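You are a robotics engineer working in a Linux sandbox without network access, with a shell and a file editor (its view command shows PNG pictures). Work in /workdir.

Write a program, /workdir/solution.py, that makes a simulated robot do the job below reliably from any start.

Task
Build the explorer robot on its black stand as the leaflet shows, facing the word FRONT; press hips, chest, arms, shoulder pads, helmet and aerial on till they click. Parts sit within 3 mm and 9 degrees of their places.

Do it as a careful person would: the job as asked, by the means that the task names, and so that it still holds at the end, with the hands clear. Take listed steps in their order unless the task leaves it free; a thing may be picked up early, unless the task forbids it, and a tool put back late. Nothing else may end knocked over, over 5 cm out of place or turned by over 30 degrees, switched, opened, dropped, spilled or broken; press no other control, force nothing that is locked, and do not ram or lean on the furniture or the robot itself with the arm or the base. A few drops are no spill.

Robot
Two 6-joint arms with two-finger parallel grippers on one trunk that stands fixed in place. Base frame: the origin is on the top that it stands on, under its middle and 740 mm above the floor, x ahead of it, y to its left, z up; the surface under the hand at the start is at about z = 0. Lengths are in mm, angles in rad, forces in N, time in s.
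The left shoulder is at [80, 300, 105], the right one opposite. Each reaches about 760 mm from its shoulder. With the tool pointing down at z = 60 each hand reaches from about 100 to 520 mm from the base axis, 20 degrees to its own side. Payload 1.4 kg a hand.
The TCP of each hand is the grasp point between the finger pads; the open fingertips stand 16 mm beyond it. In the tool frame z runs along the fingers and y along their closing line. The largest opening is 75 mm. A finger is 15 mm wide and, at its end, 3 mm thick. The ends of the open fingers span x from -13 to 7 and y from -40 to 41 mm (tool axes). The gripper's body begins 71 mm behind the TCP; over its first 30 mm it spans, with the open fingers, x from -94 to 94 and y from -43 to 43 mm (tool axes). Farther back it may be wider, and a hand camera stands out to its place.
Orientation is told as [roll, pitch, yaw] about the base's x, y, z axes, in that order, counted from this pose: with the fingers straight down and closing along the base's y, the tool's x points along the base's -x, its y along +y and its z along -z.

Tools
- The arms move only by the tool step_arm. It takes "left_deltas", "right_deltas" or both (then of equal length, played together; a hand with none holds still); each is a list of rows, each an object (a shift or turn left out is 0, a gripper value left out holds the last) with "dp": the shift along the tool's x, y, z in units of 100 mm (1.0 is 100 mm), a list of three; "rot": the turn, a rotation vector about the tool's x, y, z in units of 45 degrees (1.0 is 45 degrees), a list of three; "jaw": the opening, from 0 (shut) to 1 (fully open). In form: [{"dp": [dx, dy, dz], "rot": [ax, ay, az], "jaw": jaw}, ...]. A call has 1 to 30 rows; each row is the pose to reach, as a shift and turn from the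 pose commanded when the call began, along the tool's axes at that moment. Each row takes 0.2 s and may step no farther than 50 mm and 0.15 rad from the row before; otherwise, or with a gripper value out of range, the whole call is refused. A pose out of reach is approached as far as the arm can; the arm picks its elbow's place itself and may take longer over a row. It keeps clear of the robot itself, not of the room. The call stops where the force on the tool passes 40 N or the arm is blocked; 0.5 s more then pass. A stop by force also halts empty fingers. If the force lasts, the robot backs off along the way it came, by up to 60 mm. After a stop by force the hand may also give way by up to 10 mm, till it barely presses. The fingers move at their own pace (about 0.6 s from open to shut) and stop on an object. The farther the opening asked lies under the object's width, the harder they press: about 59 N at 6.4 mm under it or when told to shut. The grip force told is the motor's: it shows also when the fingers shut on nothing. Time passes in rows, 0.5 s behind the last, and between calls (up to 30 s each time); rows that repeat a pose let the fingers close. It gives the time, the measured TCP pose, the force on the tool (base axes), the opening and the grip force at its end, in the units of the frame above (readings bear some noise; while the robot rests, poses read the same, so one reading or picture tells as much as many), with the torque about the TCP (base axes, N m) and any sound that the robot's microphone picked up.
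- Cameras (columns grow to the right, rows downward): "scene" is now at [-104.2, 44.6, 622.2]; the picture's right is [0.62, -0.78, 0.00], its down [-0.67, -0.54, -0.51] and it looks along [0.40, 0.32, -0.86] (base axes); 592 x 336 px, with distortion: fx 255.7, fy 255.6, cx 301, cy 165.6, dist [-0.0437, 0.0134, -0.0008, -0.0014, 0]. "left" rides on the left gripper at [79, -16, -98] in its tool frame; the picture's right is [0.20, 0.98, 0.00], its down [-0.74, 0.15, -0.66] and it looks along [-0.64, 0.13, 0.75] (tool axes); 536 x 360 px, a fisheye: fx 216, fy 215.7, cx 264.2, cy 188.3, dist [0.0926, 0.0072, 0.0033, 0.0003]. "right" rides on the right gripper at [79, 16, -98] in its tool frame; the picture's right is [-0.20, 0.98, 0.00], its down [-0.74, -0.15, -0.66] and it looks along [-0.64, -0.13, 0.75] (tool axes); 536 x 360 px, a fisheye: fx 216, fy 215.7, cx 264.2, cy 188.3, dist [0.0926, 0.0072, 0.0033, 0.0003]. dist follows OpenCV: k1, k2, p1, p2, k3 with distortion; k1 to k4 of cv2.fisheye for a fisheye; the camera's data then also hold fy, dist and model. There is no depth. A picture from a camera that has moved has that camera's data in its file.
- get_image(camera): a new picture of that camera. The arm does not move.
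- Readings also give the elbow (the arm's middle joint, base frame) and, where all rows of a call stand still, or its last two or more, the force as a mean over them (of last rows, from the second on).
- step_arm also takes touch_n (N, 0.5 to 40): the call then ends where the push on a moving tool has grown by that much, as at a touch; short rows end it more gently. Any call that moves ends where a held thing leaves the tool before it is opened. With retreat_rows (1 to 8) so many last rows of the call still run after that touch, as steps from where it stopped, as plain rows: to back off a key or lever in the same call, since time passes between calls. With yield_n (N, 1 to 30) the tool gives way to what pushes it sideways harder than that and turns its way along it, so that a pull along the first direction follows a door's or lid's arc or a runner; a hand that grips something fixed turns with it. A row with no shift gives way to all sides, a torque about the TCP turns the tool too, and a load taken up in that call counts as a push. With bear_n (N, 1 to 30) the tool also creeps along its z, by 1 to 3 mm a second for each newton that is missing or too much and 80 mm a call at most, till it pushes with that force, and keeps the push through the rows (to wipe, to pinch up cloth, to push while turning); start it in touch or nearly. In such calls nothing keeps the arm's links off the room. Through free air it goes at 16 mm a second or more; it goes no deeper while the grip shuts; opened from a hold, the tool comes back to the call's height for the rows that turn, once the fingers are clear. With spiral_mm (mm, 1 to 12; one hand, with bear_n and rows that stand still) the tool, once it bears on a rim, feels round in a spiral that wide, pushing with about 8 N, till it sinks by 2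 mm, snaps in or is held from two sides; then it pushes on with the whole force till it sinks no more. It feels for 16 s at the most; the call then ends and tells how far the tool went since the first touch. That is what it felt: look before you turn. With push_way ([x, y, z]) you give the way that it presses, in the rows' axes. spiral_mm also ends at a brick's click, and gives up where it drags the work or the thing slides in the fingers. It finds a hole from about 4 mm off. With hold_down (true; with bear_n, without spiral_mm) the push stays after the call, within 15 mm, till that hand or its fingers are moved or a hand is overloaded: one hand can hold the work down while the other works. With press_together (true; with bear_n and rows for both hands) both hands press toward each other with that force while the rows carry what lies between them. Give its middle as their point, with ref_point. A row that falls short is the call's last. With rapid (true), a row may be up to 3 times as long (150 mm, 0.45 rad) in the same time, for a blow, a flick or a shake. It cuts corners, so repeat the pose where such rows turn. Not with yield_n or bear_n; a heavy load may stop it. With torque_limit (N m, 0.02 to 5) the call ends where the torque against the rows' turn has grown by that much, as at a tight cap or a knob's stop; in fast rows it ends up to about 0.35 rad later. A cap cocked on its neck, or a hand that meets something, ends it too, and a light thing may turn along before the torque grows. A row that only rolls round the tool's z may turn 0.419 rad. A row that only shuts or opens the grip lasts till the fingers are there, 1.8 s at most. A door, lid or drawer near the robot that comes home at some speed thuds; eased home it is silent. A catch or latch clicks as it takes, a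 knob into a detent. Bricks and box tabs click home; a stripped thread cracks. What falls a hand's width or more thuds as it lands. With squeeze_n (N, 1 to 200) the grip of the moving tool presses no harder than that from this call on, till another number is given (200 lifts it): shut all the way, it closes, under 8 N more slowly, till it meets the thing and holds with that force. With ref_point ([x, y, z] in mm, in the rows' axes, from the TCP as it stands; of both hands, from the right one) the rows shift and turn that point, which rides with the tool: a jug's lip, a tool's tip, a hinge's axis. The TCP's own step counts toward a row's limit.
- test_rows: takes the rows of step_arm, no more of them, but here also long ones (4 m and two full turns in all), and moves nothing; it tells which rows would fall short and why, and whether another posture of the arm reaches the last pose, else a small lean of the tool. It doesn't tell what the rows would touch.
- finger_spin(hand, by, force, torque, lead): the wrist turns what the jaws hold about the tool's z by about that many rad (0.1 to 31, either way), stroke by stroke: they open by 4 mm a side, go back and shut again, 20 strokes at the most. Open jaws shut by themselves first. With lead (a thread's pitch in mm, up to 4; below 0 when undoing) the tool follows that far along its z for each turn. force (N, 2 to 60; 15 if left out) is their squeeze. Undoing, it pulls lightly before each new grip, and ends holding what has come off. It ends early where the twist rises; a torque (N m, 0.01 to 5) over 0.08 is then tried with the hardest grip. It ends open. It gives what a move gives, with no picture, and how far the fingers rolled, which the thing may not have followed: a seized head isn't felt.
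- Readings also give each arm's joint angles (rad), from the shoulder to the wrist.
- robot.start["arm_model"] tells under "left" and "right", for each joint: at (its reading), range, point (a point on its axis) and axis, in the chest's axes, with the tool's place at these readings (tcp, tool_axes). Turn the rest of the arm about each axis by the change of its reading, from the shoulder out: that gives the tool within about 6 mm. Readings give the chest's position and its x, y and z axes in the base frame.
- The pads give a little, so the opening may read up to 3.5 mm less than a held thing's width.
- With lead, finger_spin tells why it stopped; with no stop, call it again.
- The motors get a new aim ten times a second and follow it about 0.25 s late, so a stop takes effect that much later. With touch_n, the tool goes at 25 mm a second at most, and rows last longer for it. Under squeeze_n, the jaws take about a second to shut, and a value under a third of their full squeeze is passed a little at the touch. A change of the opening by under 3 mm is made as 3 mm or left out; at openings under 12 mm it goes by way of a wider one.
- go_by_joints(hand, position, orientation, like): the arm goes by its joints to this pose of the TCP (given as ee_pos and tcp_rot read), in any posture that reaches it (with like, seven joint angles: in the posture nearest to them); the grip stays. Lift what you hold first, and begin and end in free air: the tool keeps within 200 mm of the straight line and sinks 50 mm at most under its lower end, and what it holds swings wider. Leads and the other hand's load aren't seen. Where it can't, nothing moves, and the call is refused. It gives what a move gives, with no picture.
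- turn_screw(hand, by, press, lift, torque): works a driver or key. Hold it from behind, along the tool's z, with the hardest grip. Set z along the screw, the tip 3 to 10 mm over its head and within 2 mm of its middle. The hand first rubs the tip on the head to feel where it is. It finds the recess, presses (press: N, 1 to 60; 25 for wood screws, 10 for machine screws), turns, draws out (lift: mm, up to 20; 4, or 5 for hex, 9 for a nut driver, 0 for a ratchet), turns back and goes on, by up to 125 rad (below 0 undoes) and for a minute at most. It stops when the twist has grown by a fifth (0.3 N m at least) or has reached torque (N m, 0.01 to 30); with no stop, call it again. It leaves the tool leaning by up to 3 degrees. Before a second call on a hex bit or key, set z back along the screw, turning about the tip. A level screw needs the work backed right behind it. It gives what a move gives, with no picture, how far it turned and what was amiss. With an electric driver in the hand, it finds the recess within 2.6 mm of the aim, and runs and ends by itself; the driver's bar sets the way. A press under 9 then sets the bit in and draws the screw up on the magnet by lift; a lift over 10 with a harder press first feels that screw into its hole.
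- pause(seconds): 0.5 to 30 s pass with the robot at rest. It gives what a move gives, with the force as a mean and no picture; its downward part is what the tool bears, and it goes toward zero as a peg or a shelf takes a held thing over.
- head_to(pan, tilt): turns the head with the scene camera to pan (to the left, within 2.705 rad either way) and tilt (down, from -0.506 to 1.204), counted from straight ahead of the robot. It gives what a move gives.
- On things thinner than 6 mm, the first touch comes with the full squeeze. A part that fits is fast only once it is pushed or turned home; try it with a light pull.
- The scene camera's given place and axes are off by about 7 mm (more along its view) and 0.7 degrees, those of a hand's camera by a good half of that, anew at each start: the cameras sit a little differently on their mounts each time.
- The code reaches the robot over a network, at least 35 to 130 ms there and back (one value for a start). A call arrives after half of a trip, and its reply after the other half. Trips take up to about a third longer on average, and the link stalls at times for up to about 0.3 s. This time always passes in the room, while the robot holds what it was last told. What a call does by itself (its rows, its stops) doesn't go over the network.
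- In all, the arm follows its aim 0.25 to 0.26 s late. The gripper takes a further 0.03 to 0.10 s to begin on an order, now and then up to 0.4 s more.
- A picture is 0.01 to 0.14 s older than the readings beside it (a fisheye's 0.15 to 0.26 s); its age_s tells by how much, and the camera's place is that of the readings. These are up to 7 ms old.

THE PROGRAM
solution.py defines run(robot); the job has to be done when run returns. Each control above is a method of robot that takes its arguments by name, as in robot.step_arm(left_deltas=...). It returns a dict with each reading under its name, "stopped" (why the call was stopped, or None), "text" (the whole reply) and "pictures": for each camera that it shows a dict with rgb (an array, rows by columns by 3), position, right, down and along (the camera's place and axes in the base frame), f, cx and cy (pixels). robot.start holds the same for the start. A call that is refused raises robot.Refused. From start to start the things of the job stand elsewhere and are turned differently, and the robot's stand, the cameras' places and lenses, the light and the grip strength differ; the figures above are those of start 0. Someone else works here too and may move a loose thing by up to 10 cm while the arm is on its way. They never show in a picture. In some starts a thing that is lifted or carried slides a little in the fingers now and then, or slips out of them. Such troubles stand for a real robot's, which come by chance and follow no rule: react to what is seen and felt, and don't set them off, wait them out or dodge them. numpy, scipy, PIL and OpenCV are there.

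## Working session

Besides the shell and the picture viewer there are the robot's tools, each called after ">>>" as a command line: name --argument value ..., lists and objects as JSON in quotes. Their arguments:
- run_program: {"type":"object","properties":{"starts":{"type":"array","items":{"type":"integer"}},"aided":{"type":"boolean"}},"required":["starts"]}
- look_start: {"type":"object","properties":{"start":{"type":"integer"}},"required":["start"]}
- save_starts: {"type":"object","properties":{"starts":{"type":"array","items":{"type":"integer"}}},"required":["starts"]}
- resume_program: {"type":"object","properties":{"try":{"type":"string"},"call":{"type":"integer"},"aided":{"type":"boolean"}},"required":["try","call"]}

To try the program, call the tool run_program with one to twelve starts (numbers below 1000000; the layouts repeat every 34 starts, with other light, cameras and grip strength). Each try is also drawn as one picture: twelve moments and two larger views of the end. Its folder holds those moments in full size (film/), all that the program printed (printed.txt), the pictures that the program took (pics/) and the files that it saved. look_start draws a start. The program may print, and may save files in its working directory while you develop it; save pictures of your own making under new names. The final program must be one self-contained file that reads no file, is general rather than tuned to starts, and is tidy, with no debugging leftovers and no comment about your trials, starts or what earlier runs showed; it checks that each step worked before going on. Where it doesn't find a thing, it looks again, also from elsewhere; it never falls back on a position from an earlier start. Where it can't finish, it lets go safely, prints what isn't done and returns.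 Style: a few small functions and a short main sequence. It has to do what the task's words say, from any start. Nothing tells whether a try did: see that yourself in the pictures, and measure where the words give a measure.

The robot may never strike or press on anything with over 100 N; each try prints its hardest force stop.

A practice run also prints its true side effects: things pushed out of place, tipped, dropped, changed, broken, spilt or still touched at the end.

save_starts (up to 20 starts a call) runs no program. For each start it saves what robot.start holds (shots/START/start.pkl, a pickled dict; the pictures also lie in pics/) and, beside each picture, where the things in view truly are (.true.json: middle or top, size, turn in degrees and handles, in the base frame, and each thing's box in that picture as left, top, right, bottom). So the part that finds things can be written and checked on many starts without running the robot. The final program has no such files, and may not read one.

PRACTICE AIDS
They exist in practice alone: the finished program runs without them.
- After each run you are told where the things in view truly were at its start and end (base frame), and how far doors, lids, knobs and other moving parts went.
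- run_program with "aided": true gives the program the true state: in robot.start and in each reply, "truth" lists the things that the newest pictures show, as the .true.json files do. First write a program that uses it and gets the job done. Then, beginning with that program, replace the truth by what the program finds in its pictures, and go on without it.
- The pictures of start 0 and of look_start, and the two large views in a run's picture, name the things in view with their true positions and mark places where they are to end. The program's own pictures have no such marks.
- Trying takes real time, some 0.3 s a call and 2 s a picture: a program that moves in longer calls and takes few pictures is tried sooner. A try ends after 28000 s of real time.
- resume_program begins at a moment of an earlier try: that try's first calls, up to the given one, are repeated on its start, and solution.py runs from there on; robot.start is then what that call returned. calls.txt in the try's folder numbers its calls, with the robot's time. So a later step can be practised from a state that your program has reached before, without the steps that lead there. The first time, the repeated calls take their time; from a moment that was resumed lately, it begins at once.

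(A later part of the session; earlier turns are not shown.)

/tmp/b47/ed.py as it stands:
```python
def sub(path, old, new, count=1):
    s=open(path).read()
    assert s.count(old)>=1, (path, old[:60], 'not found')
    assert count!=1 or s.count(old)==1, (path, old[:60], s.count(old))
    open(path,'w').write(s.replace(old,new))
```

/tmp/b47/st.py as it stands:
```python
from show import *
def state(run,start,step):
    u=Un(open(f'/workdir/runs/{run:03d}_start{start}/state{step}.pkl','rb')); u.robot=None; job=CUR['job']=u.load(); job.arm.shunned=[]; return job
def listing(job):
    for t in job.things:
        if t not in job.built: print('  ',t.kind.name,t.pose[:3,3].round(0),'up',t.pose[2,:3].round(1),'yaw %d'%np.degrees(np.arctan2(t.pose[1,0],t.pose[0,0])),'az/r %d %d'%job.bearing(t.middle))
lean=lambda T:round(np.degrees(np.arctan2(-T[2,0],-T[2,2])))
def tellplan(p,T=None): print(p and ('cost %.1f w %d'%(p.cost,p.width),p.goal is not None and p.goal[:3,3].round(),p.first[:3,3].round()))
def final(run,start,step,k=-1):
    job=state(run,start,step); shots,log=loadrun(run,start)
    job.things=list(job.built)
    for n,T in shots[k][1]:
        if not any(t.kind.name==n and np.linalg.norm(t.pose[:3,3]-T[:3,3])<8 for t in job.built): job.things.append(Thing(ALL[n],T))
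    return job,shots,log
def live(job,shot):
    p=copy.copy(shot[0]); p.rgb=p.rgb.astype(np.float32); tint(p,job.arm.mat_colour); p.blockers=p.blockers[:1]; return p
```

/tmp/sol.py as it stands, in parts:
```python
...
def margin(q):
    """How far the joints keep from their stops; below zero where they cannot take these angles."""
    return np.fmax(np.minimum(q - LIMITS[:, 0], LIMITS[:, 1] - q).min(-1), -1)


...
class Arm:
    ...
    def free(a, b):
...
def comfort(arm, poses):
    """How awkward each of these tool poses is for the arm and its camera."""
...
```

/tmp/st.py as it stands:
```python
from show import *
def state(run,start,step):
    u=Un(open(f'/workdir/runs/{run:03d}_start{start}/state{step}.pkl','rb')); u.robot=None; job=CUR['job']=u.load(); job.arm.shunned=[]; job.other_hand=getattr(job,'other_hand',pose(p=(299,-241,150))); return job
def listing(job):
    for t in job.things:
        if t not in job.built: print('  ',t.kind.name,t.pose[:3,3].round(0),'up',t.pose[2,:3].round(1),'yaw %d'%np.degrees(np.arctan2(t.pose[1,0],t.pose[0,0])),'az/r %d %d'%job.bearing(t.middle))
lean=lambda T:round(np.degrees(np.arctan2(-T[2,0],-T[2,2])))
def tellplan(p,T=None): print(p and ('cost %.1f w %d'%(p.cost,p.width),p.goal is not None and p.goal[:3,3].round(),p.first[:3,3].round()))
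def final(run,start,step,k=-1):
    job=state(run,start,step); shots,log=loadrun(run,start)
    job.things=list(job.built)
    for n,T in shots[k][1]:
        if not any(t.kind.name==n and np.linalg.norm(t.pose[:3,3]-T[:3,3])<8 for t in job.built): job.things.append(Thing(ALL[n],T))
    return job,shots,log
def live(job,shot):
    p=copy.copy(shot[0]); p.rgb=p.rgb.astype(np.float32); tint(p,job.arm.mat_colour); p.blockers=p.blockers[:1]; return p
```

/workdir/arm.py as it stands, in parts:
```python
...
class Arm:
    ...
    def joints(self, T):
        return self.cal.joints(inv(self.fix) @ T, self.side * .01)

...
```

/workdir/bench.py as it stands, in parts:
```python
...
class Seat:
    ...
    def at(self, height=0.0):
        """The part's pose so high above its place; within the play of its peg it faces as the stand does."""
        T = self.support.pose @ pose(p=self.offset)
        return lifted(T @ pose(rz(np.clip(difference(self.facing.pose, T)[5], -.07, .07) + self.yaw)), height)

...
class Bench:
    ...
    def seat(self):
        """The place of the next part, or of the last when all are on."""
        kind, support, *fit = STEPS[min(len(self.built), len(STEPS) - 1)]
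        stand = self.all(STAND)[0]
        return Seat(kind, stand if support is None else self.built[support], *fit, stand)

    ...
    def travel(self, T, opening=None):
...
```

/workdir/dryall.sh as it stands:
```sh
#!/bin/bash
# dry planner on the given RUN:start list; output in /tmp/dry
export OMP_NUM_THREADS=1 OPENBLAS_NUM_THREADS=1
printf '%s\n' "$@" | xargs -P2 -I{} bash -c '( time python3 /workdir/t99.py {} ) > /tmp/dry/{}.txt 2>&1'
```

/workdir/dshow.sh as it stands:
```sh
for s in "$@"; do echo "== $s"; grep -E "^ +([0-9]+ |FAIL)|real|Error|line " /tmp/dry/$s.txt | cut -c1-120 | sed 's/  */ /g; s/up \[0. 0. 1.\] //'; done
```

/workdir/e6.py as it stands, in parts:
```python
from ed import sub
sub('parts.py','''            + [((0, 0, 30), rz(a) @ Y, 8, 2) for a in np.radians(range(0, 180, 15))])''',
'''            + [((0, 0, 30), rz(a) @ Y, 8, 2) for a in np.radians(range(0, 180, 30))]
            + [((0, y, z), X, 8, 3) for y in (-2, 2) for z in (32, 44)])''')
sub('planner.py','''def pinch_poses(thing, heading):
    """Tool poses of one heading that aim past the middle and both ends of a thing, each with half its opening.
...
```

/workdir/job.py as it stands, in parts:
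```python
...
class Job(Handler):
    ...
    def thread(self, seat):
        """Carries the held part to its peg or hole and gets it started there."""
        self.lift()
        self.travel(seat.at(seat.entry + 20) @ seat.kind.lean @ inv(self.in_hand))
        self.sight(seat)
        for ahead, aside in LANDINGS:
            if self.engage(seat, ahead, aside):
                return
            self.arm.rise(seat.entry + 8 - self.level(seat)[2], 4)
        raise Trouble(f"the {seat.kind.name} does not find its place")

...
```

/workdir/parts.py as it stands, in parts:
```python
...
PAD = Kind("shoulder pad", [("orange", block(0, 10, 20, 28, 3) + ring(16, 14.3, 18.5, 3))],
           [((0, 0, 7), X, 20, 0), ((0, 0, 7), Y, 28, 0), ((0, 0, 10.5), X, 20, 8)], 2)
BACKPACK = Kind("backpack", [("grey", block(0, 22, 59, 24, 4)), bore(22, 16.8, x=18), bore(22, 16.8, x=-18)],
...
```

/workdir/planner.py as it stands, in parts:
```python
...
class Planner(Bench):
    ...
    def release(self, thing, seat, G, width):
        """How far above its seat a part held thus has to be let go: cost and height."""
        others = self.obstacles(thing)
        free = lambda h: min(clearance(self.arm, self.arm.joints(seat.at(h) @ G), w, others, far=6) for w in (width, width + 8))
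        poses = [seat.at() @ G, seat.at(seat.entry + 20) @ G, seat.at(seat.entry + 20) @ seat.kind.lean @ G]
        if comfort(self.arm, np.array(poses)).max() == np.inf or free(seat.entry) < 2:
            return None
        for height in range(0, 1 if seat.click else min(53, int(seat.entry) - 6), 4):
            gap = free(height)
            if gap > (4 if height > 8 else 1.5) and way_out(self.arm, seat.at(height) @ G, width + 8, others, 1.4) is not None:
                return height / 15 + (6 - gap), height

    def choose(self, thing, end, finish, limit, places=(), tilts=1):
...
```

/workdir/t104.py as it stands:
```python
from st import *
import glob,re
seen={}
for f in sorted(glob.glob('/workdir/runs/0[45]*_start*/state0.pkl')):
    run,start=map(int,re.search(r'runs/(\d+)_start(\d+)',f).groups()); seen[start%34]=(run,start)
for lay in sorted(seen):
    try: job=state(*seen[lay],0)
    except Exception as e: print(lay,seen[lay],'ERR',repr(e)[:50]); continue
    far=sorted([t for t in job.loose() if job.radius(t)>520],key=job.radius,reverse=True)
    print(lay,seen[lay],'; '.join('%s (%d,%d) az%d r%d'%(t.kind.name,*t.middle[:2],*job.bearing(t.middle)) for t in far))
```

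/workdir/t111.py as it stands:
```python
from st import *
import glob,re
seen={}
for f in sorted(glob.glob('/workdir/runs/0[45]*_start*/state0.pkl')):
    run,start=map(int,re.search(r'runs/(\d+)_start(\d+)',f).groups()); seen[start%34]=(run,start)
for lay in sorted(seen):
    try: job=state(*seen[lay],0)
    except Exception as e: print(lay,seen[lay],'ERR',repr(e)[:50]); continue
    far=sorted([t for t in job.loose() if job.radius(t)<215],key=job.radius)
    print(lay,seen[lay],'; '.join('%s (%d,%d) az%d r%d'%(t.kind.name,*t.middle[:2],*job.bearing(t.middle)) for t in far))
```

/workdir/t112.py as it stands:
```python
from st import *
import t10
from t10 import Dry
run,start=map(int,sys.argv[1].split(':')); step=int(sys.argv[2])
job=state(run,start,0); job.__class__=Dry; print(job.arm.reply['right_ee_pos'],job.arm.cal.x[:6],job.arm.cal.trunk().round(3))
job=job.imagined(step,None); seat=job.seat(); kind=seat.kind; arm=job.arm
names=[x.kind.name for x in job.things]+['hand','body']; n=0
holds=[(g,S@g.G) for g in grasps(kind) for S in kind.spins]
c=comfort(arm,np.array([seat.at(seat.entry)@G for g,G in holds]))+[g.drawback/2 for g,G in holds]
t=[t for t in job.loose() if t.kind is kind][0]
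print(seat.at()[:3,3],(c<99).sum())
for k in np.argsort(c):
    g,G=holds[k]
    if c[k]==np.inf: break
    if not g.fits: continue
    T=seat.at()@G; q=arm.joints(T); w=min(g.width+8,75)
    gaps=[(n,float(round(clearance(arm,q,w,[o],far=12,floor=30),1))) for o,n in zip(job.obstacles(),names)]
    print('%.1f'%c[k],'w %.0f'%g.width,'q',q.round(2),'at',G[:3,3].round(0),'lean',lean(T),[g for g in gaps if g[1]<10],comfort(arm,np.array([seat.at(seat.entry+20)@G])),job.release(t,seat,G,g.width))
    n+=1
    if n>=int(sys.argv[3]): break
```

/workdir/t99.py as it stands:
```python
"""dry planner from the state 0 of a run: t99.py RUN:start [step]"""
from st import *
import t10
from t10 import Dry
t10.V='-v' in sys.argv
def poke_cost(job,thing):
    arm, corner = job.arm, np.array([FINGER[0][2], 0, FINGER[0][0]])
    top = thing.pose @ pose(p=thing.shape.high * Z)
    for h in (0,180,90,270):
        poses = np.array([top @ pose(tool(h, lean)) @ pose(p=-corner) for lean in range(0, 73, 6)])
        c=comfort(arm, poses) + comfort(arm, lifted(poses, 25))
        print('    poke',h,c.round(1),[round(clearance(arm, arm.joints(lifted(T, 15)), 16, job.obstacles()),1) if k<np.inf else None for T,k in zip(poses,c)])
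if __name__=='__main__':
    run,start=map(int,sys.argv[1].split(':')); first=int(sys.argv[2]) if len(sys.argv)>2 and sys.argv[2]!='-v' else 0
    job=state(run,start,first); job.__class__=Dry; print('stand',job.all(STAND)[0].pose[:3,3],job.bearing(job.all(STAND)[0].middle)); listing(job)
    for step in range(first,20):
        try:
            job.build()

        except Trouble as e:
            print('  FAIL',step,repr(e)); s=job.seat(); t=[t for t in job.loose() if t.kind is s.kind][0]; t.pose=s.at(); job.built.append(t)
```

```bash
cd /workdir && sed -e "s/^    print(lay,seen.*/    print(lay,seen[lay],job.arm.cal.x[:6].round(3),job.arm.cal.trunk()[:3,3].round(),len(job.arm.cal.seen),'stand az %d r %d'%job.bearing(job.all(STAND)[0].pose[:3,3]))/" t104.py > t111.py && python3 t111.py; cat calib.py; python3 t112.py 57:30 12 400 | awk '!seen[$3 $12 $13 $14 $15 $16]++' | grep -v "chest', -" | head -20
```

```text
0 (51, 0) [ 0.003 -0.001  0.028  0.018 -0.02   0.054] [-0. 16. -2.] 12 stand az -9 r 364
5 (40, 5) [ 0.007 -0.005 -0.009 -0.08   0.026  0.043] [-36.  16.   0.] 12 stand az -7 r 397
9 (52, 9) [-0.003  0.009  0.016  0.017 -0.029 -0.033] [  7. -10.  -2.] 12 stand az -8 r 366
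10 (51, 10) [-0.    -0.002  0.016 -0.012  0.043 -0.029] [-5. -8.  0.] 12 stand az -6 r 372
11 (40, 11) [-0.002  0.008  0.014 -0.021  0.021 -0.039] [  3. -13.  -0.] 12 stand az -7 r 374
12 (52, 12) [-0.002  0.002  0.018  0.053 -0.013 -0.008] [  7. -12.  -2.] 12 stand az -8 r 358
13 (52, 13) [-0.002 -0.001  0.025  0.032  0.012 -0.014] [ 12. -13.  -0.] 12 stand az -7 r 360
14 (52, 14) [ 0.     0.005  0.017  0.011 -0.027  0.013] [ 4. -1. -1.] 12 stand az -8 r 368
15 (53, 15) [-0.001  0.003  0.022  0.028 -0.003 -0.006] [ 2. -3. -1.] 12 stand az -8 r 363
16 (53, 16) [ 0.001  0.012  0.003 -0.065 -0.023  0.007] [-7.  5. -1.] 12 stand az -8 r 388
17 (53, 17) [ 0.001  0.012  0.014 -0.035  0.02   0.001] [-9. -1. -0.] 12 stand az -7 r 378
18 (53, 18) [-0.005  0.007  0.025 -0.006  0.027 -0.073] [ 14. -27.  -0.] 12 stand az -6 r 368
19 (57, 19) [ 0.001  0.001  0.02  -0.027  0.059 -0.008] [-10.  -2.   1.] 12 stand az -6 r 376
20 (56, 54) [ 0.001 -0.002  0.018  0.003 -0.073  0.032] [-1. 13. -1.] 11 stand az 32 r 316
21 (54, 21) [0.002 0.007 0.04  0.017 0.017 0.019] [-10.   4.  -0.] 12 stand az -8 r 360
22 (56, 22) [-0.001  0.003  0.023 -0.008 -0.024  0.   ] [ 4.  1. -1.] 12 stand az -8 r 370
23 (56, 23) [ 0.006 -0.003  0.014  0.033  0.026  0.081] [-6. 32. -1.] 12 stand az -8 r 364
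24 (56, 24) [ 0.003  0.007  0.009 -0.035 -0.007  0.023] [-16.   9.  -1.] 12 stand az -8 r 380
25 (57, 25) [-0.001  0.002  0.006 -0.029 -0.021 -0.01 ] [ 0. -3. -1.] 12 stand az -8 r 380
26 (57, 26) [-0.003  0.01   0.022  0.031 -0.006 -0.021] [17. -9. -2.] 12 stand az -8 r 361
27 (57, 27) [-0.002  0.005  0.01  -0.033 -0.036 -0.027] [-1. -8. -0.] 12 stand az -8 r 380
28 (57, 28) [0.002 0.012 0.016 0.006 0.002 0.037] [-6.  8. -1.] 12 stand az -8 r 368
29 (57, 29) [ 0.003  0.012  0.006 -0.024 -0.036  0.043] [-9. 16. -1.] 12 stand az -9 r 378
30 (57, 30) [ 0.003  0.004 -0.003 -0.12  -0.004  0.002] [-25.   3.  -0.] 12 stand az -7 r 405
31 (57, 31) [ 0.002  0.003  0.023  0.011 -0.01   0.045] [ 5. 10. -1.] 12 stand az -8 r 367
32 (57, 32) [-0.001  0.015  0.011 -0.108  0.013 -0.046] [-8.  1. -0.] 12 stand az -6 r 396
33 (57, 33) [-0.006  0.004  0.012 -0.039  0.009 -0.081] [ 16. -26.   0.] 12 stand az -6 r 380
from cam import *

class Calibration:
    """Where an arm's tool and camera truly are, learnt from the mat's grid.

    Unknowns, six of each: joint offsets, joint play, give under gravity, place of the trunk, camera mount."""
    SPREAD = np.array([.035] * 6 + [.003, .001, .001, .002, .001, .001] + [1e-5, .006, .004, .006, .008, 1e-5]
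                      + [60, 60, 3, .005, .008, .15] + [4] * 3 + [.005] * 3)

    def __init__(self, mount):
        self.mount0 = mount
        self.x = np.zeros(30); self.x[[13, 15, 16, 22]] = .006, .005, .01, -.017; self.cov = np.diag(self.SPREAD ** 2)
        self.prior = np.diag(self.SPREAD ** -2.0); self.pull = self.prior @ self.x
        self.seen = []

    def terms(self, q, push):
        load = weight_lever(q) / [1, 300, 300, 100, 100, 100]
        return np.hstack([np.eye(6), np.diag(np.tanh(push / .004)), np.diag(load)])

    def trunk(self):
        return shifted(np.eye(4), self.x[18:24])

    def mount(self):
        return shifted(self.mount0, self.x[24:])

    def tool(self, q, push=np.zeros(6)):
        return self.trunk() @ fk(q + self.terms(q, push) @ self.x[:18])

    def joints(self, T, push=np.zeros(6)):
        q = ik(inv(self.trunk()) @ T)
        return q - self.terms(q, push) @ self.x[:18]

    def camera(self, q, B):
        T, points, axes = chain(q + B @ self.x[:18])
        C = T @ self.mount()
        J = np.zeros((6, 30))
        J[:, :18] = np.vstack([np.cross(axes, C[:3, 3] - points).T, axes.T]) @ B
        J[:, 18:24] = np.eye(6); J[:3, 21:24] = np.cross(np.eye(3), C[:3, 3]).T
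        J[:3, 24:27] = J[3:, 27:] = T[:3, :3]
        return self.trunk() @ C, J

    def pin_mount(self, mount):
        """Takes in where the camera sees the point between the fingers."""
        A = np.zeros((3, 30)); A[:, 24:27] = np.eye(3); A[:, 27:] = np.cross(self.mount0[:3, 3], np.eye(3)).T
        self.prior += A.T @ A / .15 ** 2; self.pull += A.T @ A[:, 24:] @ difference(mount, self.mount0) / .15 ** 2
        self.solve()

    def learn(self, q, push, C, cov):
        self.seen = self.seen[-79:] + [(q, self.terms(q, push), C, np.linalg.inv(cov + NOISE))]
        self.solve()

    def solve(self):
        for _ in range(2):
            H, g = self.prior.copy(), self.pull - self.prior @ self.x
            for q, B, C, W in self.seen:
                model, J = self.camera(q, B)
                e = difference(C, model)
                W = W / (1 + e @ W @ e / 25)
                H += J.T @ W @ J; g += J.T @ W @ e
            self.cov = np.linalg.inv(H); self.x = self.x + self.cov @ g

NOISE = np.diag(np.array([.6] * 3 + [.003] * 3) ** 2)

def grid_pose(pic, C, mat):
    """The camera's pose by the mat's grid, to within whole squares, and its covariance; None where too little of it shows."""
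    out = gridpose(pic, inv(mat) @ C)
    if out is None or out[2] < 200 or out[2] < .66 * out[3]:
        return None
    A = np.kron(np.eye(2), mat[:3, :3])
    return mat @ out[0], A @ np.linalg.inv(out[1] + np.diag([.01] * 3 + [100] * 3)) @ A.T * 4

def unwrap(cal, pic, mat):
    """Picks the grid's square by the calibration: the pose, its misfit, and by how much the next square is worse."""
    C, J = cal.camera(pic.q, cal.terms(pic.q, pic.push))
    T, cov = pic.grid
    W = np.linalg.inv(J @ cal.cov @ J.T + NOISE + cov)
    near = np.rint(mat[:3, :2].T @ (C - T)[:3, 3] / GRID)
    poses = [pose(p=mat[:3, :2] @ (near + [i, j]) * GRID) @ T for i in (-1, 0, 1) for j in (-1, 0, 1)]
    misfit = np.array([difference(U, C) @ W @ difference(U, C) for U in poses])
    return poses[misfit.argmin()], misfit.min(), np.sort(misfit)[1] - misfit.min()

def find_mat(pic, C):
    """A frame on the mat's grid, fixed so that the camera of this picture stands where it is thought to."""
    r, m, w, uv = ridges(pic)
    lines = np.cross(m @ C[:3, :3].T, [0, 0, 1])
    frame = pose(rz(np.angle(np.minimum(w, .015) @ np.exp(4j * np.arctan2(lines[:, 1], lines[:, 0]))) / 4), (0, 0, .4))
    guess = inv(frame) @ C
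    T = gridpose(pic, guess)[0]
    return pose(p=C[:3, 3] * [1, 1, 0]) @ pose(rz(-difference(T, guess)[5])) @ pose(p=-(frame @ T)[:3, 3] * [1, 1, 0]) @ frame
[298.8, -240.8, 125.7] [ 0.003  0.004 -0.003 -0.12  -0.004  0.002] [[  1.      0.005  -0.007 -24.922]
 [ -0.005   1.      0.001   2.873]
 [  0.007  -0.001   1.     -0.042]
 [  0.      0.      0.      1.   ]]
[410.36  218.671 191.501] 240
3.4 w 28 q [0.53 0.14 1.56 1.18 2.58 1.12] at [ 3. -0. 15.] lean 60 [('chest', 5.4), ('left arm', 9.5)] [3.489] (np.float64(2.1160052148552424), 0)
3.4 w 28 q [0.53 0.14 1.56 1.18 2.58 1.12] at [ 3.  0. 15.] lean 60 [('chest', 5.4), ('left arm', 9.5)] [3.489] (np.float64(2.116005214855438), 0)
3.4 w 28 q [0.51 0.16 1.5  1.24 2.5  1.12] at [ 2. -0. 16.] lean 56 [('chest', 5.8), ('left arm', 9.5)] [3.549] (np.float64(2.137733730934686), 0)
3.4 w 28 q [0.51 0.16 1.5  1.24 2.5  1.12] at [ 2.  0. 16.] lean 56 [('chest', 5.8), ('left arm', 9.5)] [3.549] (np.float64(2.1377337309345705), 0)
3.5 w 28 q [0.48 0.18 1.44 1.3  2.43 1.12] at [ 2. -0. 17.] lean 52 [('chest', 6.1), ('left arm', 9.4)] [3.654] (np.float64(1.8316017095212835), 0)
3.5 w 28 q [0.48 0.18 1.44 1.3  2.43 1.12] at [ 2.  0. 17.] lean 52 [('chest', 6.1), ('left arm', 9.4)] [3.654] (np.float64(1.8316017095212906), 0)
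3.8 w 28 q [0.55 0.14 1.55 1.2  2.58 1.14] at [ 7. -0. 15.] lean 60 [('chest', 7.8), ('left arm', 9.3)] [3.713] (np.float64(0.34246096814934823), 0)
3.8 w 28 q [0.55 0.14 1.55 1.2  2.58 1.14] at [ 7.  0. 15.] lean 60 [('chest', 7.8), ('left arm', 9.3)] [3.713] (np.float64(0.3424609681495987), 0)
3.8 w 28 q [0.52 0.16 1.5  1.26 2.51 1.14] at [ 7. -0. 16.] lean 56 [('chest', 7.7), ('left arm', 9.3)] [3.73] (np.float64(0.37072174553426507), 0)
3.8 w 28 q [0.52 0.16 1.5  1.26 2.51 1.14] at [ 7.  0. 16.] lean 56 [('chest', 7.7), ('left arm', 9.3)] [3.73] (np.float64(0.37072174553422954), 0)
3.9 w 28 q [0.49 0.18 1.44 1.31 2.43 1.13] at [ 6. -0. 17.] lean 52 [('chest', 7.7), ('left arm', 9.5)] [3.8] (np.float64(0.39699917726181866), 0)
3.9 w 28 q [0.49 0.18 1.44 1.31 2.43 1.13] at [ 6.  0. 17.] lean 52 [('chest', 7.7), ('left arm', 9.5)] [3.8] (np.float64(0.39699917726169964), 0)
4.0 w 28 q [0.42 0.23 1.32 1.4  2.29 1.1 ] at [ 2. -0. 17.] lean 44 [('chest', 6.5), ('left arm', 9.4)] [inf] None
4.0 w 28 q [0.42 0.23 1.32 1.4  2.29 1.1 ] at [ 2.  0. 17.] lean 44 [('chest', 6.5), ('left arm', 9.4)] [inf] None
4.7 w 28 q [0.58 0.11 1.68 1.04 2.72 1.09] at [ 3. -0. 14.] lean 68 [('chest', 5.4), ('left arm', 9.6)] [4.078] (np.float64(2.0692565808781556), 0)
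```

```bash
cd /workdir && python3 t112.py 57:30 13 400 | awk '!seen[$3 $12 $13 $14 $15 $16 $17]++' | grep -v "', -" | cut -c1-220 | head -12; python3 t112.py 57:31 13 400 | grep -v None | cut -c1-200 | sed -n 5,9p; python3 t112.py 57:30 17 400 | awk '!seen[$3 $12 $13 $14 $15 $16 $17]++' | grep -v "', -" | cut -c1-220 | sed -n 5,16p
```

```text
[298.8, -240.8, 125.7] [ 0.003  0.004 -0.003 -0.12  -0.004  0.002] [[  1.      0.005  -0.007 -24.922]
 [ -0.005   1.      0.001   2.873]
 [  0.007  -0.001   1.     -0.042]
 [  0.      0.      0.      1.   ]]
[460.736 223.814 160.5  ] 338
2.2 w 59 q [ 0.13  0.44  1.09  1.33  1.29 -0.59] at [ 0.  5. 19.] lean 28 [('chest', 7.5), ('right arm', 9.2), ('left arm', 9.2), ('shoulder pad', 1.0), ('shoulder pad', 1.0)] [inf] None
5.1 w 59 q [ 0.12  0.44  1.06  1.36  1.28 -0.59] at [ 0.  1. 26.] lean 28 [('chest', 8.2), ('right arm', 9.6), ('left arm', 9.6), ('shoulder pad', 1.3), ('shoulder pad', 1.3)] [inf] None
[459.718 212.061 160.5  ] 412
0.7 w 59 q [ 0.15  0.28  1.29  1.13  1.29 -0.62] at [ 0.  5. 19.] lean 28 [('chest', 7.3), ('right arm', 9.1), ('left arm', 9.2), ('shoulder pad', 0.8), ('shoulder pad', 0.8)] [0.634] (np.float64(3.48
0.7 w 59 q [ 0.15  0.28  1.29  1.13  1.29 -0.62] at [ 0.  5. 19.] lean 28 [('chest', 7.3), ('right arm', 9.1), ('left arm', 9.2), ('shoulder pad', 0.8), ('shoulder pad', 0.8)] [0.634] (np.float64(3.48
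1.2 w 59 q [ 0.14  0.28  1.28  1.15  1.29 -0.63] at [ 0.  2. 23.] lean 28 [('chest', 7.9), ('right arm', 8.6), ('left arm', 8.6), ('shoulder pad', 1.0), ('shoulder pad', 1.0)] [0.835] (np.float64(3.30
1.2 w 59 q [ 0.14  0.28  1.28  1.15  1.29 -0.63] at [ 0.  2. 23.] lean 28 [('chest', 7.9), ('right arm', 8.6), ('left arm', 8.6), ('shoulder pad', 1.0), ('shoulder pad', 1.0)] [0.835] (np.float64(3.30
[437.714 246.47  224.5  ] 200
3.0 w 16 q [0.4  0.2  1.33 1.24 2.46 0.96] at [ 2. -0. 16.] lean 56 [('helmet', 2.1)] [3.454] (np.float64(3.9365357472700744), 0)
3.0 w 16 q [0.4  0.2  1.33 1.24 2.46 0.96] at [ 2.  0. 16.] lean 56 [('helmet', 2.1)] [3.454] (np.float64(3.9365357472700744), 0)
3.1 w 16 q [0.42 0.17 1.41 1.16 2.53 0.94] at [ 3. -0. 16.] lean 60 [('helmet', 2.8)] [3.086] (np.float64(3.1737595940820986), 0)
3.1 w 16 q [0.42 0.17 1.41 1.16 2.53 0.94] at [ 3.  0. 16.] lean 60 [('helmet', 2.8)] [3.086] (np.float64(3.1737595940820453), 0)
3.2 w 16 q [0.42 0.17 1.41 1.16 2.53 0.94] at [ 3. -0. 15.] lean 60 [('helmet', 2.2)] [3.054] (np.float64(3.762893708711558), 0)
3.2 w 16 q [0.42 0.17 1.41 1.16 2.53 0.94] at [ 3.  0. 15.] lean 60 [('helmet', 2.2)] [3.054] (np.float64(3.7628937087115615), 0)
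3.4 w 16 q [0.37 0.24 1.25 1.33 2.39 0.97] at [ 2. -0. 17.] lean 52 [('helmet', 2.5)] [3.866] (np.float64(3.4618821621268694), 0)
3.4 w 16 q [0.37 0.24 1.25 1.33 2.39 0.97] at [ 2.  0. 17.] lean 52 [('helmet', 2.5)] [3.866] (np.float64(3.4618821621269547), 0)
3.4 w 16 q [0.44 0.17 1.41 1.17 2.53 0.96] at [ 7. -0. 15.] lean 60 [('helmet', 2.5)] [3.23] (np.float64(3.475998867479049), 0)
3.4 w 16 q [0.44 0.17 1.41 1.17 2.53 0.96] at [ 7.  0. 15.] lean 60 [('helmet', 2.5)] [3.23] (np.float64(3.4759988674790137), 0)
3.5 w 16 q [0.41 0.2  1.33 1.26 2.46 0.98] at [ 7. -0. 16.] lean 56 [('helmet', 2.5)] [3.585] (np.float64(3.4688973919278183), 0)
```

```bash
cd /workdir && grep -h -B1 -A6 "w 47.8" runs/05[1-6]*/printed.txt | cut -c1-130 | head -40; python3 - <<'E'
from ed import sub
sub('planner.py','''        poses = [seat.at() @ G, seat.at(seat.entry + 20) @ G, seat.at(seat.entry + 20) @ seat.kind.lean @ G]
        if comfort(self.arm, np.array(poses)).max() == np.inf or free(seat.entry) < 2:
            return None
''','''        poses = [seat.at() @ G, seat.at(seat.entry + 10) @ G, seat.at(seat.entry + 10) @ seat.kind.lean @ G]
        if comfort(self.arm, np.array(poses)).max() == np.inf or free(seat.entry) < 2:
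            return None
''')
sub('planner.py','''                return height / 15 + (6 - gap), height
''','''                return height / 15 + (6 - gap) + (20 - self.headroom(seat, G)) / 3, height

    def headroom(self, seat, G):
        """How high the arm can hover over a peg or hole with a part held thus."""
        return next((h for h in (20, 15) if margin(self.arm.joints(seat.at(seat.entry + h) @ seat.kind.lean @ G)) > .05), 10)
''')
sub('job.py','self.travel(seat.at(seat.entry + 20) @ seat.kind.lean @ inv(self.in_hand))','G = inv(self.in_hand)\n        self.travel(seat.at(seat.entry + self.headroom(seat, G)) @ seat.kind.lean @ G)')
sub('parts.py','((0, 0, 10.5), X, 20, 8)]','((0, 0, 10.5), X, 20, 8), ((0, 0, 12), X, 20, 12)]')
sub('t99.py',"job.__class__=Dry; print","job.__class__=Dry\n    if os.environ.get('OFF'):\n        d=float(os.environ['OFF'])-job.arm.cal.x[3]; job.arm.cal.x[3]+=d; job.arm.cal.x[18]+=300*d\n    print")
E
L="57:30 57:31"; ./dryall.sh $L; bash dshow.sh $L; L="54:21 57:33";  OFF=-0.14 ./dryall.sh $L; bash dshow.sh $L; L="57:28 56:54";  OFF=0.1 ./dryall.sh $L; bash dshow.sh $L
```

```text
17 aerial (call 771) wall 1221 cpu 171
  plan 13.853104 w 47.8 lean 36.0
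  seen aerial 0.23 [-0.01 -0.72 -0.   -0.   -0.    0.06]
  gripped -1.4 share 0.36 in hand [-2.59 -0.01  2.09 -1.21 -0.6  -1.55]
  H 0.32 101.6
  S 0.4 119.1 [ 0.03  0.27 -0.64] at [-2.38 -1.8  16.27] rot [-0.69 -0.13  0.67]
  H 0.33 101.6
  S 0.38 104.3 [ 0.04  0.14 -0.11] at [ 0.46 -4.17  2.97] rot [-0.69 -0.27  0.44]
--
found 23 missing [] [('aerial', 640.0, 376.0, [-0.0, 0.0, 1.0])]
  plan 12.335419 w 47.8 lean 36.0
  seen aerial 0.19 [-0.44 -0.16  0.   -0.   -0.   -0.23]
  gripped -1.5 share 0.21 in hand [ 2.39 -0.2   2.43  1.14  0.5   1.27]
  H 0.34 101.0
  seen aerial 0.23 [ 1.6  -1.02  0.    0.    0.    0.32]
  plan 4.466957 w 18 lean 36.0
  seen right arm 0.22 [ 0.44  0.38 -0.   -0.   -0.    0.77]
--
found 23 missing [] [('aerial', 394.0, 502.0, [-0.0, 1.0, 0.0])]
  plan 35.75648 w 47.8 lean 41.25
  seen aerial 0.24 [ 0.24 -0.13 -0.09 -0.24  0.12 -0.47]
step 18: the grip on the aerial is wrong

found 23 missing [] []
  plan 35.65396 w 47.8 lean -42.19
  seen aerial 0.26 [-0.27 -0.52  0.05  0.11  0.26 -1.85]
step 18: the grip on the aerial is wrong

found 23 missing [] []
  plan 27.778381 w 47.8 lean -14.59
  seen aerial 0.24 [ 0.13 -0.05  0.01 -0.47  0.06  0.35]
  gripped -1.5 share 0.32 in hand [ 0.76  0.29  0.32  0.39 -0.39  0.39]
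  H 0.36 107.0
  WHOLE 0.1 151.6 [ 0.11  0.15 -1.6 ]
  S 0.12 444.6 [-5.01  5.24 -0.73] at [-0.51  6.25 19.26] rot [-0.33 -0.2   1.25]
  H 0.35 107.0
--
17 aerial (call 597) wall 877 cpu 188
  plan 13.047336 w 47.8 lean 36.0
  other rest 0.16 0.16 [ 0. -0.  1.]
== 57:30
 6 move helmet [283. 426.] cost 4.4 w 32 lean 40 40
 6 drag aerial r 700 cost 3.6 tilt 0.69 w 4 tip z 17
 6 drag aerial r 617 cost 1.8 tilt -0.14 w 5 tip z 13
 6 move aerial [316. 560.] cost 2.2 w 16 lean 32 32
 9 move right arm [461. 423.] cost 1.2 w 18 lean 48 48
 10 move left arm [420. 422.] cost 1.1 w 35 lean 28 28
 10 left arm cost 10.5 w 18 lean 52 at [25. 0. 67.] rel 0 yaw 45
 12 move shoulder pad [311. 316.] cost 3.6 w 28 lean 24 24
 12 move shoulder pad [311. 316.] cost 1.7 w 28 lean 28 28
 12 move shoulder pad [311. 316.] cost 1.7 w 28 lean 28 28
 12 move shoulder pad [311. 316.] cost 1.7 w 28 lean 28 28
 12 shoulder pad cost 21.5 w 20 lean 36 at [-0. -7. 21.] rel 0 yaw -45
 FAIL 13 Trouble('the backpack cannot be brought to its place')
 17 aerial cost 14.8 w 47.8 lean 44 at [-0. -2. 27.] rel 0 yaw -45
real	0m38.939s
== 57:31
 6 drag aerial r 712 cost 3.4 tilt 0.61 w 5 tip z 18
 6 move aerial [309. 455.] cost 2.2 w 16 lean 36 36
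 9 drag helmet r 675 cost 11.8 tilt -0.33 w 36 tip z 16
 9 move helmet [456. 480.] cost 4.2 w 32 lean 40 40
 10 move left arm [406. 344.] cost 1.2 w 35 lean 28 28
 12 shoulder pad cost 8.8 w 28 lean 36 at [ 5. -0. 18.] rel 0 yaw 43
 17 aerial cost 10.0 w 16 lean 44 at [ 2. -0. 17.] rel 0 yaw 43
real	0m30.902s
== 54:21
 FAIL 3 Trouble('the shin cannot be brought to its place')
 6 move helmet [218. 484.] cost 7.2 w 32 lean 36 36
 10 move left arm [410. 479.] cost 1.0 w 35 lean 28 28
 10 left arm cost 8.6 w 18 lean 52 at [25. 0. 67.] rel 0 yaw 44
 11 shoulder pad cost 8.6 w 28 lean 44 at [ 2. -0. 17.] rel 0 yaw 44
 12 move shoulder pad [340. 406.] cost 1.8 w 20 lean 28 28
 12 shoulder pad cost 9.6 w 28 lean 48 at [ 2. -0. 17.] rel 0 yaw 44
 FAIL 13 Trouble('the backpack cannot be brought to its place')
 FAIL 17 Trouble('the aerial cannot be brought to its place')
real	0m44.574s
== 57:33
 6 move helmet [218. 476.] cost 4.2 w 32 lean 40 40
 6 drag aerial r 707 cost 4.2 tilt 0.64 w 4 tip z 18
 6 move aerial [328. 355.] cost 1.2 w 16 lean 32 32
 9 move right arm [343. 581.] cost 1.2 w 18 lean 48 48
 10 move left arm [402. 563.] cost 1.0 w 35 lean 28 28
 10 left arm cost 8.7 w 18 lean 52 at [25. 0. 67.] rel 0 yaw 49
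 11 shoulder pad cost 9.1 w 28 lean 44 at [ 2. -0. 17.] rel 0 yaw 49
 12 move shoulder pad [256. 205.] cost 2.2 w 20 lean 20 20
 12 shoulder pad cost 9.9 w 28 lean 48 at [ 6. -0. 17.] rel 0 yaw 49
 FAIL 13 Trouble('the backpack cannot be brought to its place')
 17 aerial cost 11.3 w 16 lean 52 at [ 6. -0. 19.] rel 0 yaw 49
real	0m23.571s
== 57:28
 1 move shin [382. 497.] cost 1.0 w 28 lean 24 24
 1 move boot [457. 427.] cost 12.3 w 28 lean -16 -16
 6 move aerial [404. 454.] cost 6.0 w 16 lean 40 40
 7 drag helmet r 686 cost 6.5 tilt -0.11 w 33 tip z 12
 7 move helmet [364. 350.] cost 0.2 w 32 lean 32 32
 10 move left arm [321. 494.] cost 8.6 w 35 lean -4 -4
 12 move shoulder pad [536. 379.] cost 12.1 w 20 lean 48 48
real	0m57.776s
== 56:54
 1 move boot [404. 366.] cost 21.3 w 52 lean -12 -12
 6 move helmet [394. 239.] cost 1.0 w 32 lean 36 36
 6 move aerial [412. 185.] cost 1.2 w 16 lean 32 32
 10 move left arm [276. 363.] cost 2.6 w 35 lean 12 12
 12 move shoulder pad [366. 323.] cost 3.2 w 20 lean 28 28
real	0m42.435s
```

```bash
cd /workdir; wc -l kin.py cam.py calib.py shapes.py fit.py parts.py scene.py arm.py plan.py bench.py planner.py job.py devrun.py; cat build.py; cat dryall.sh; cat dshow.sh
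```

```text
   146 kin.py
   109 cam.py
    89 calib.py
   113 shapes.py
   121 fit.py
   138 parts.py
   216 scene.py
   230 arm.py
   115 plan.py
   168 bench.py
   253 planner.py
   509 job.py
    66 devrun.py
  2273 total
"""Joins the modules into one file without the development notes."""
import ast, re, sys
out=[]
for name in 'kin cam calib shapes fit parts scene arm plan bench planner job'.split():
    text=open(f'/workdir/{name}.py').read(); lines=text.split('\n'); drop=set()
    for node in ast.walk(ast.parse(text)):
        seg=lambda n: ast.get_source_segment(text,n)
        if (isinstance(node,ast.ImportFrom) and node.names[0].name=='*' or isinstance(node,ast.FunctionDef) and node.name=='note'
            or isinstance(node,ast.Expr) and seg(node).startswith('note(') or isinstance(node,ast.If) and seg(node.test)=='DEBUG'
            or isinstance(node,ast.Assign) and seg(node).startswith('DEBUG')):
            drop|=set(range(node.lineno-1,node.end_lineno))
    out.append('\n'.join(l for i,l in enumerate(lines) if i not in drop).strip('\n'))
text='\n\n\n'.join(out)+'\n'
text=re.sub(r'\n{2,}(?=(def |class |@|# ---))','\n\n\n',text)
text=re.sub(r'\n{4,}','\n\n\n',text)
compile(text,'solution.py','exec')
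open(sys.argv[1] if len(sys.argv)>1 else '/workdir/solution.py','w').write(text)
print(text.count('\n'),'lines')
#!/bin/bash
# dry planner on the given RUN:start list; output in /tmp/dry
export OMP_NUM_THREADS=1 OPENBLAS_NUM_THREADS=1
printf '%s\n' "$@" | xargs -P2 -I{} bash -c '( time python3 /workdir/t99.py {} ) > /tmp/dry/{}.txt 2>&1'
for s in "$@"; do echo "== $s"; grep -E "^ +([0-9]+ |FAIL)|real|Error|line " /tmp/dry/$s.txt | cut -c1-120 | sed 's/  */ /g; s/up \[0. 0. 1.\] //'; done
```

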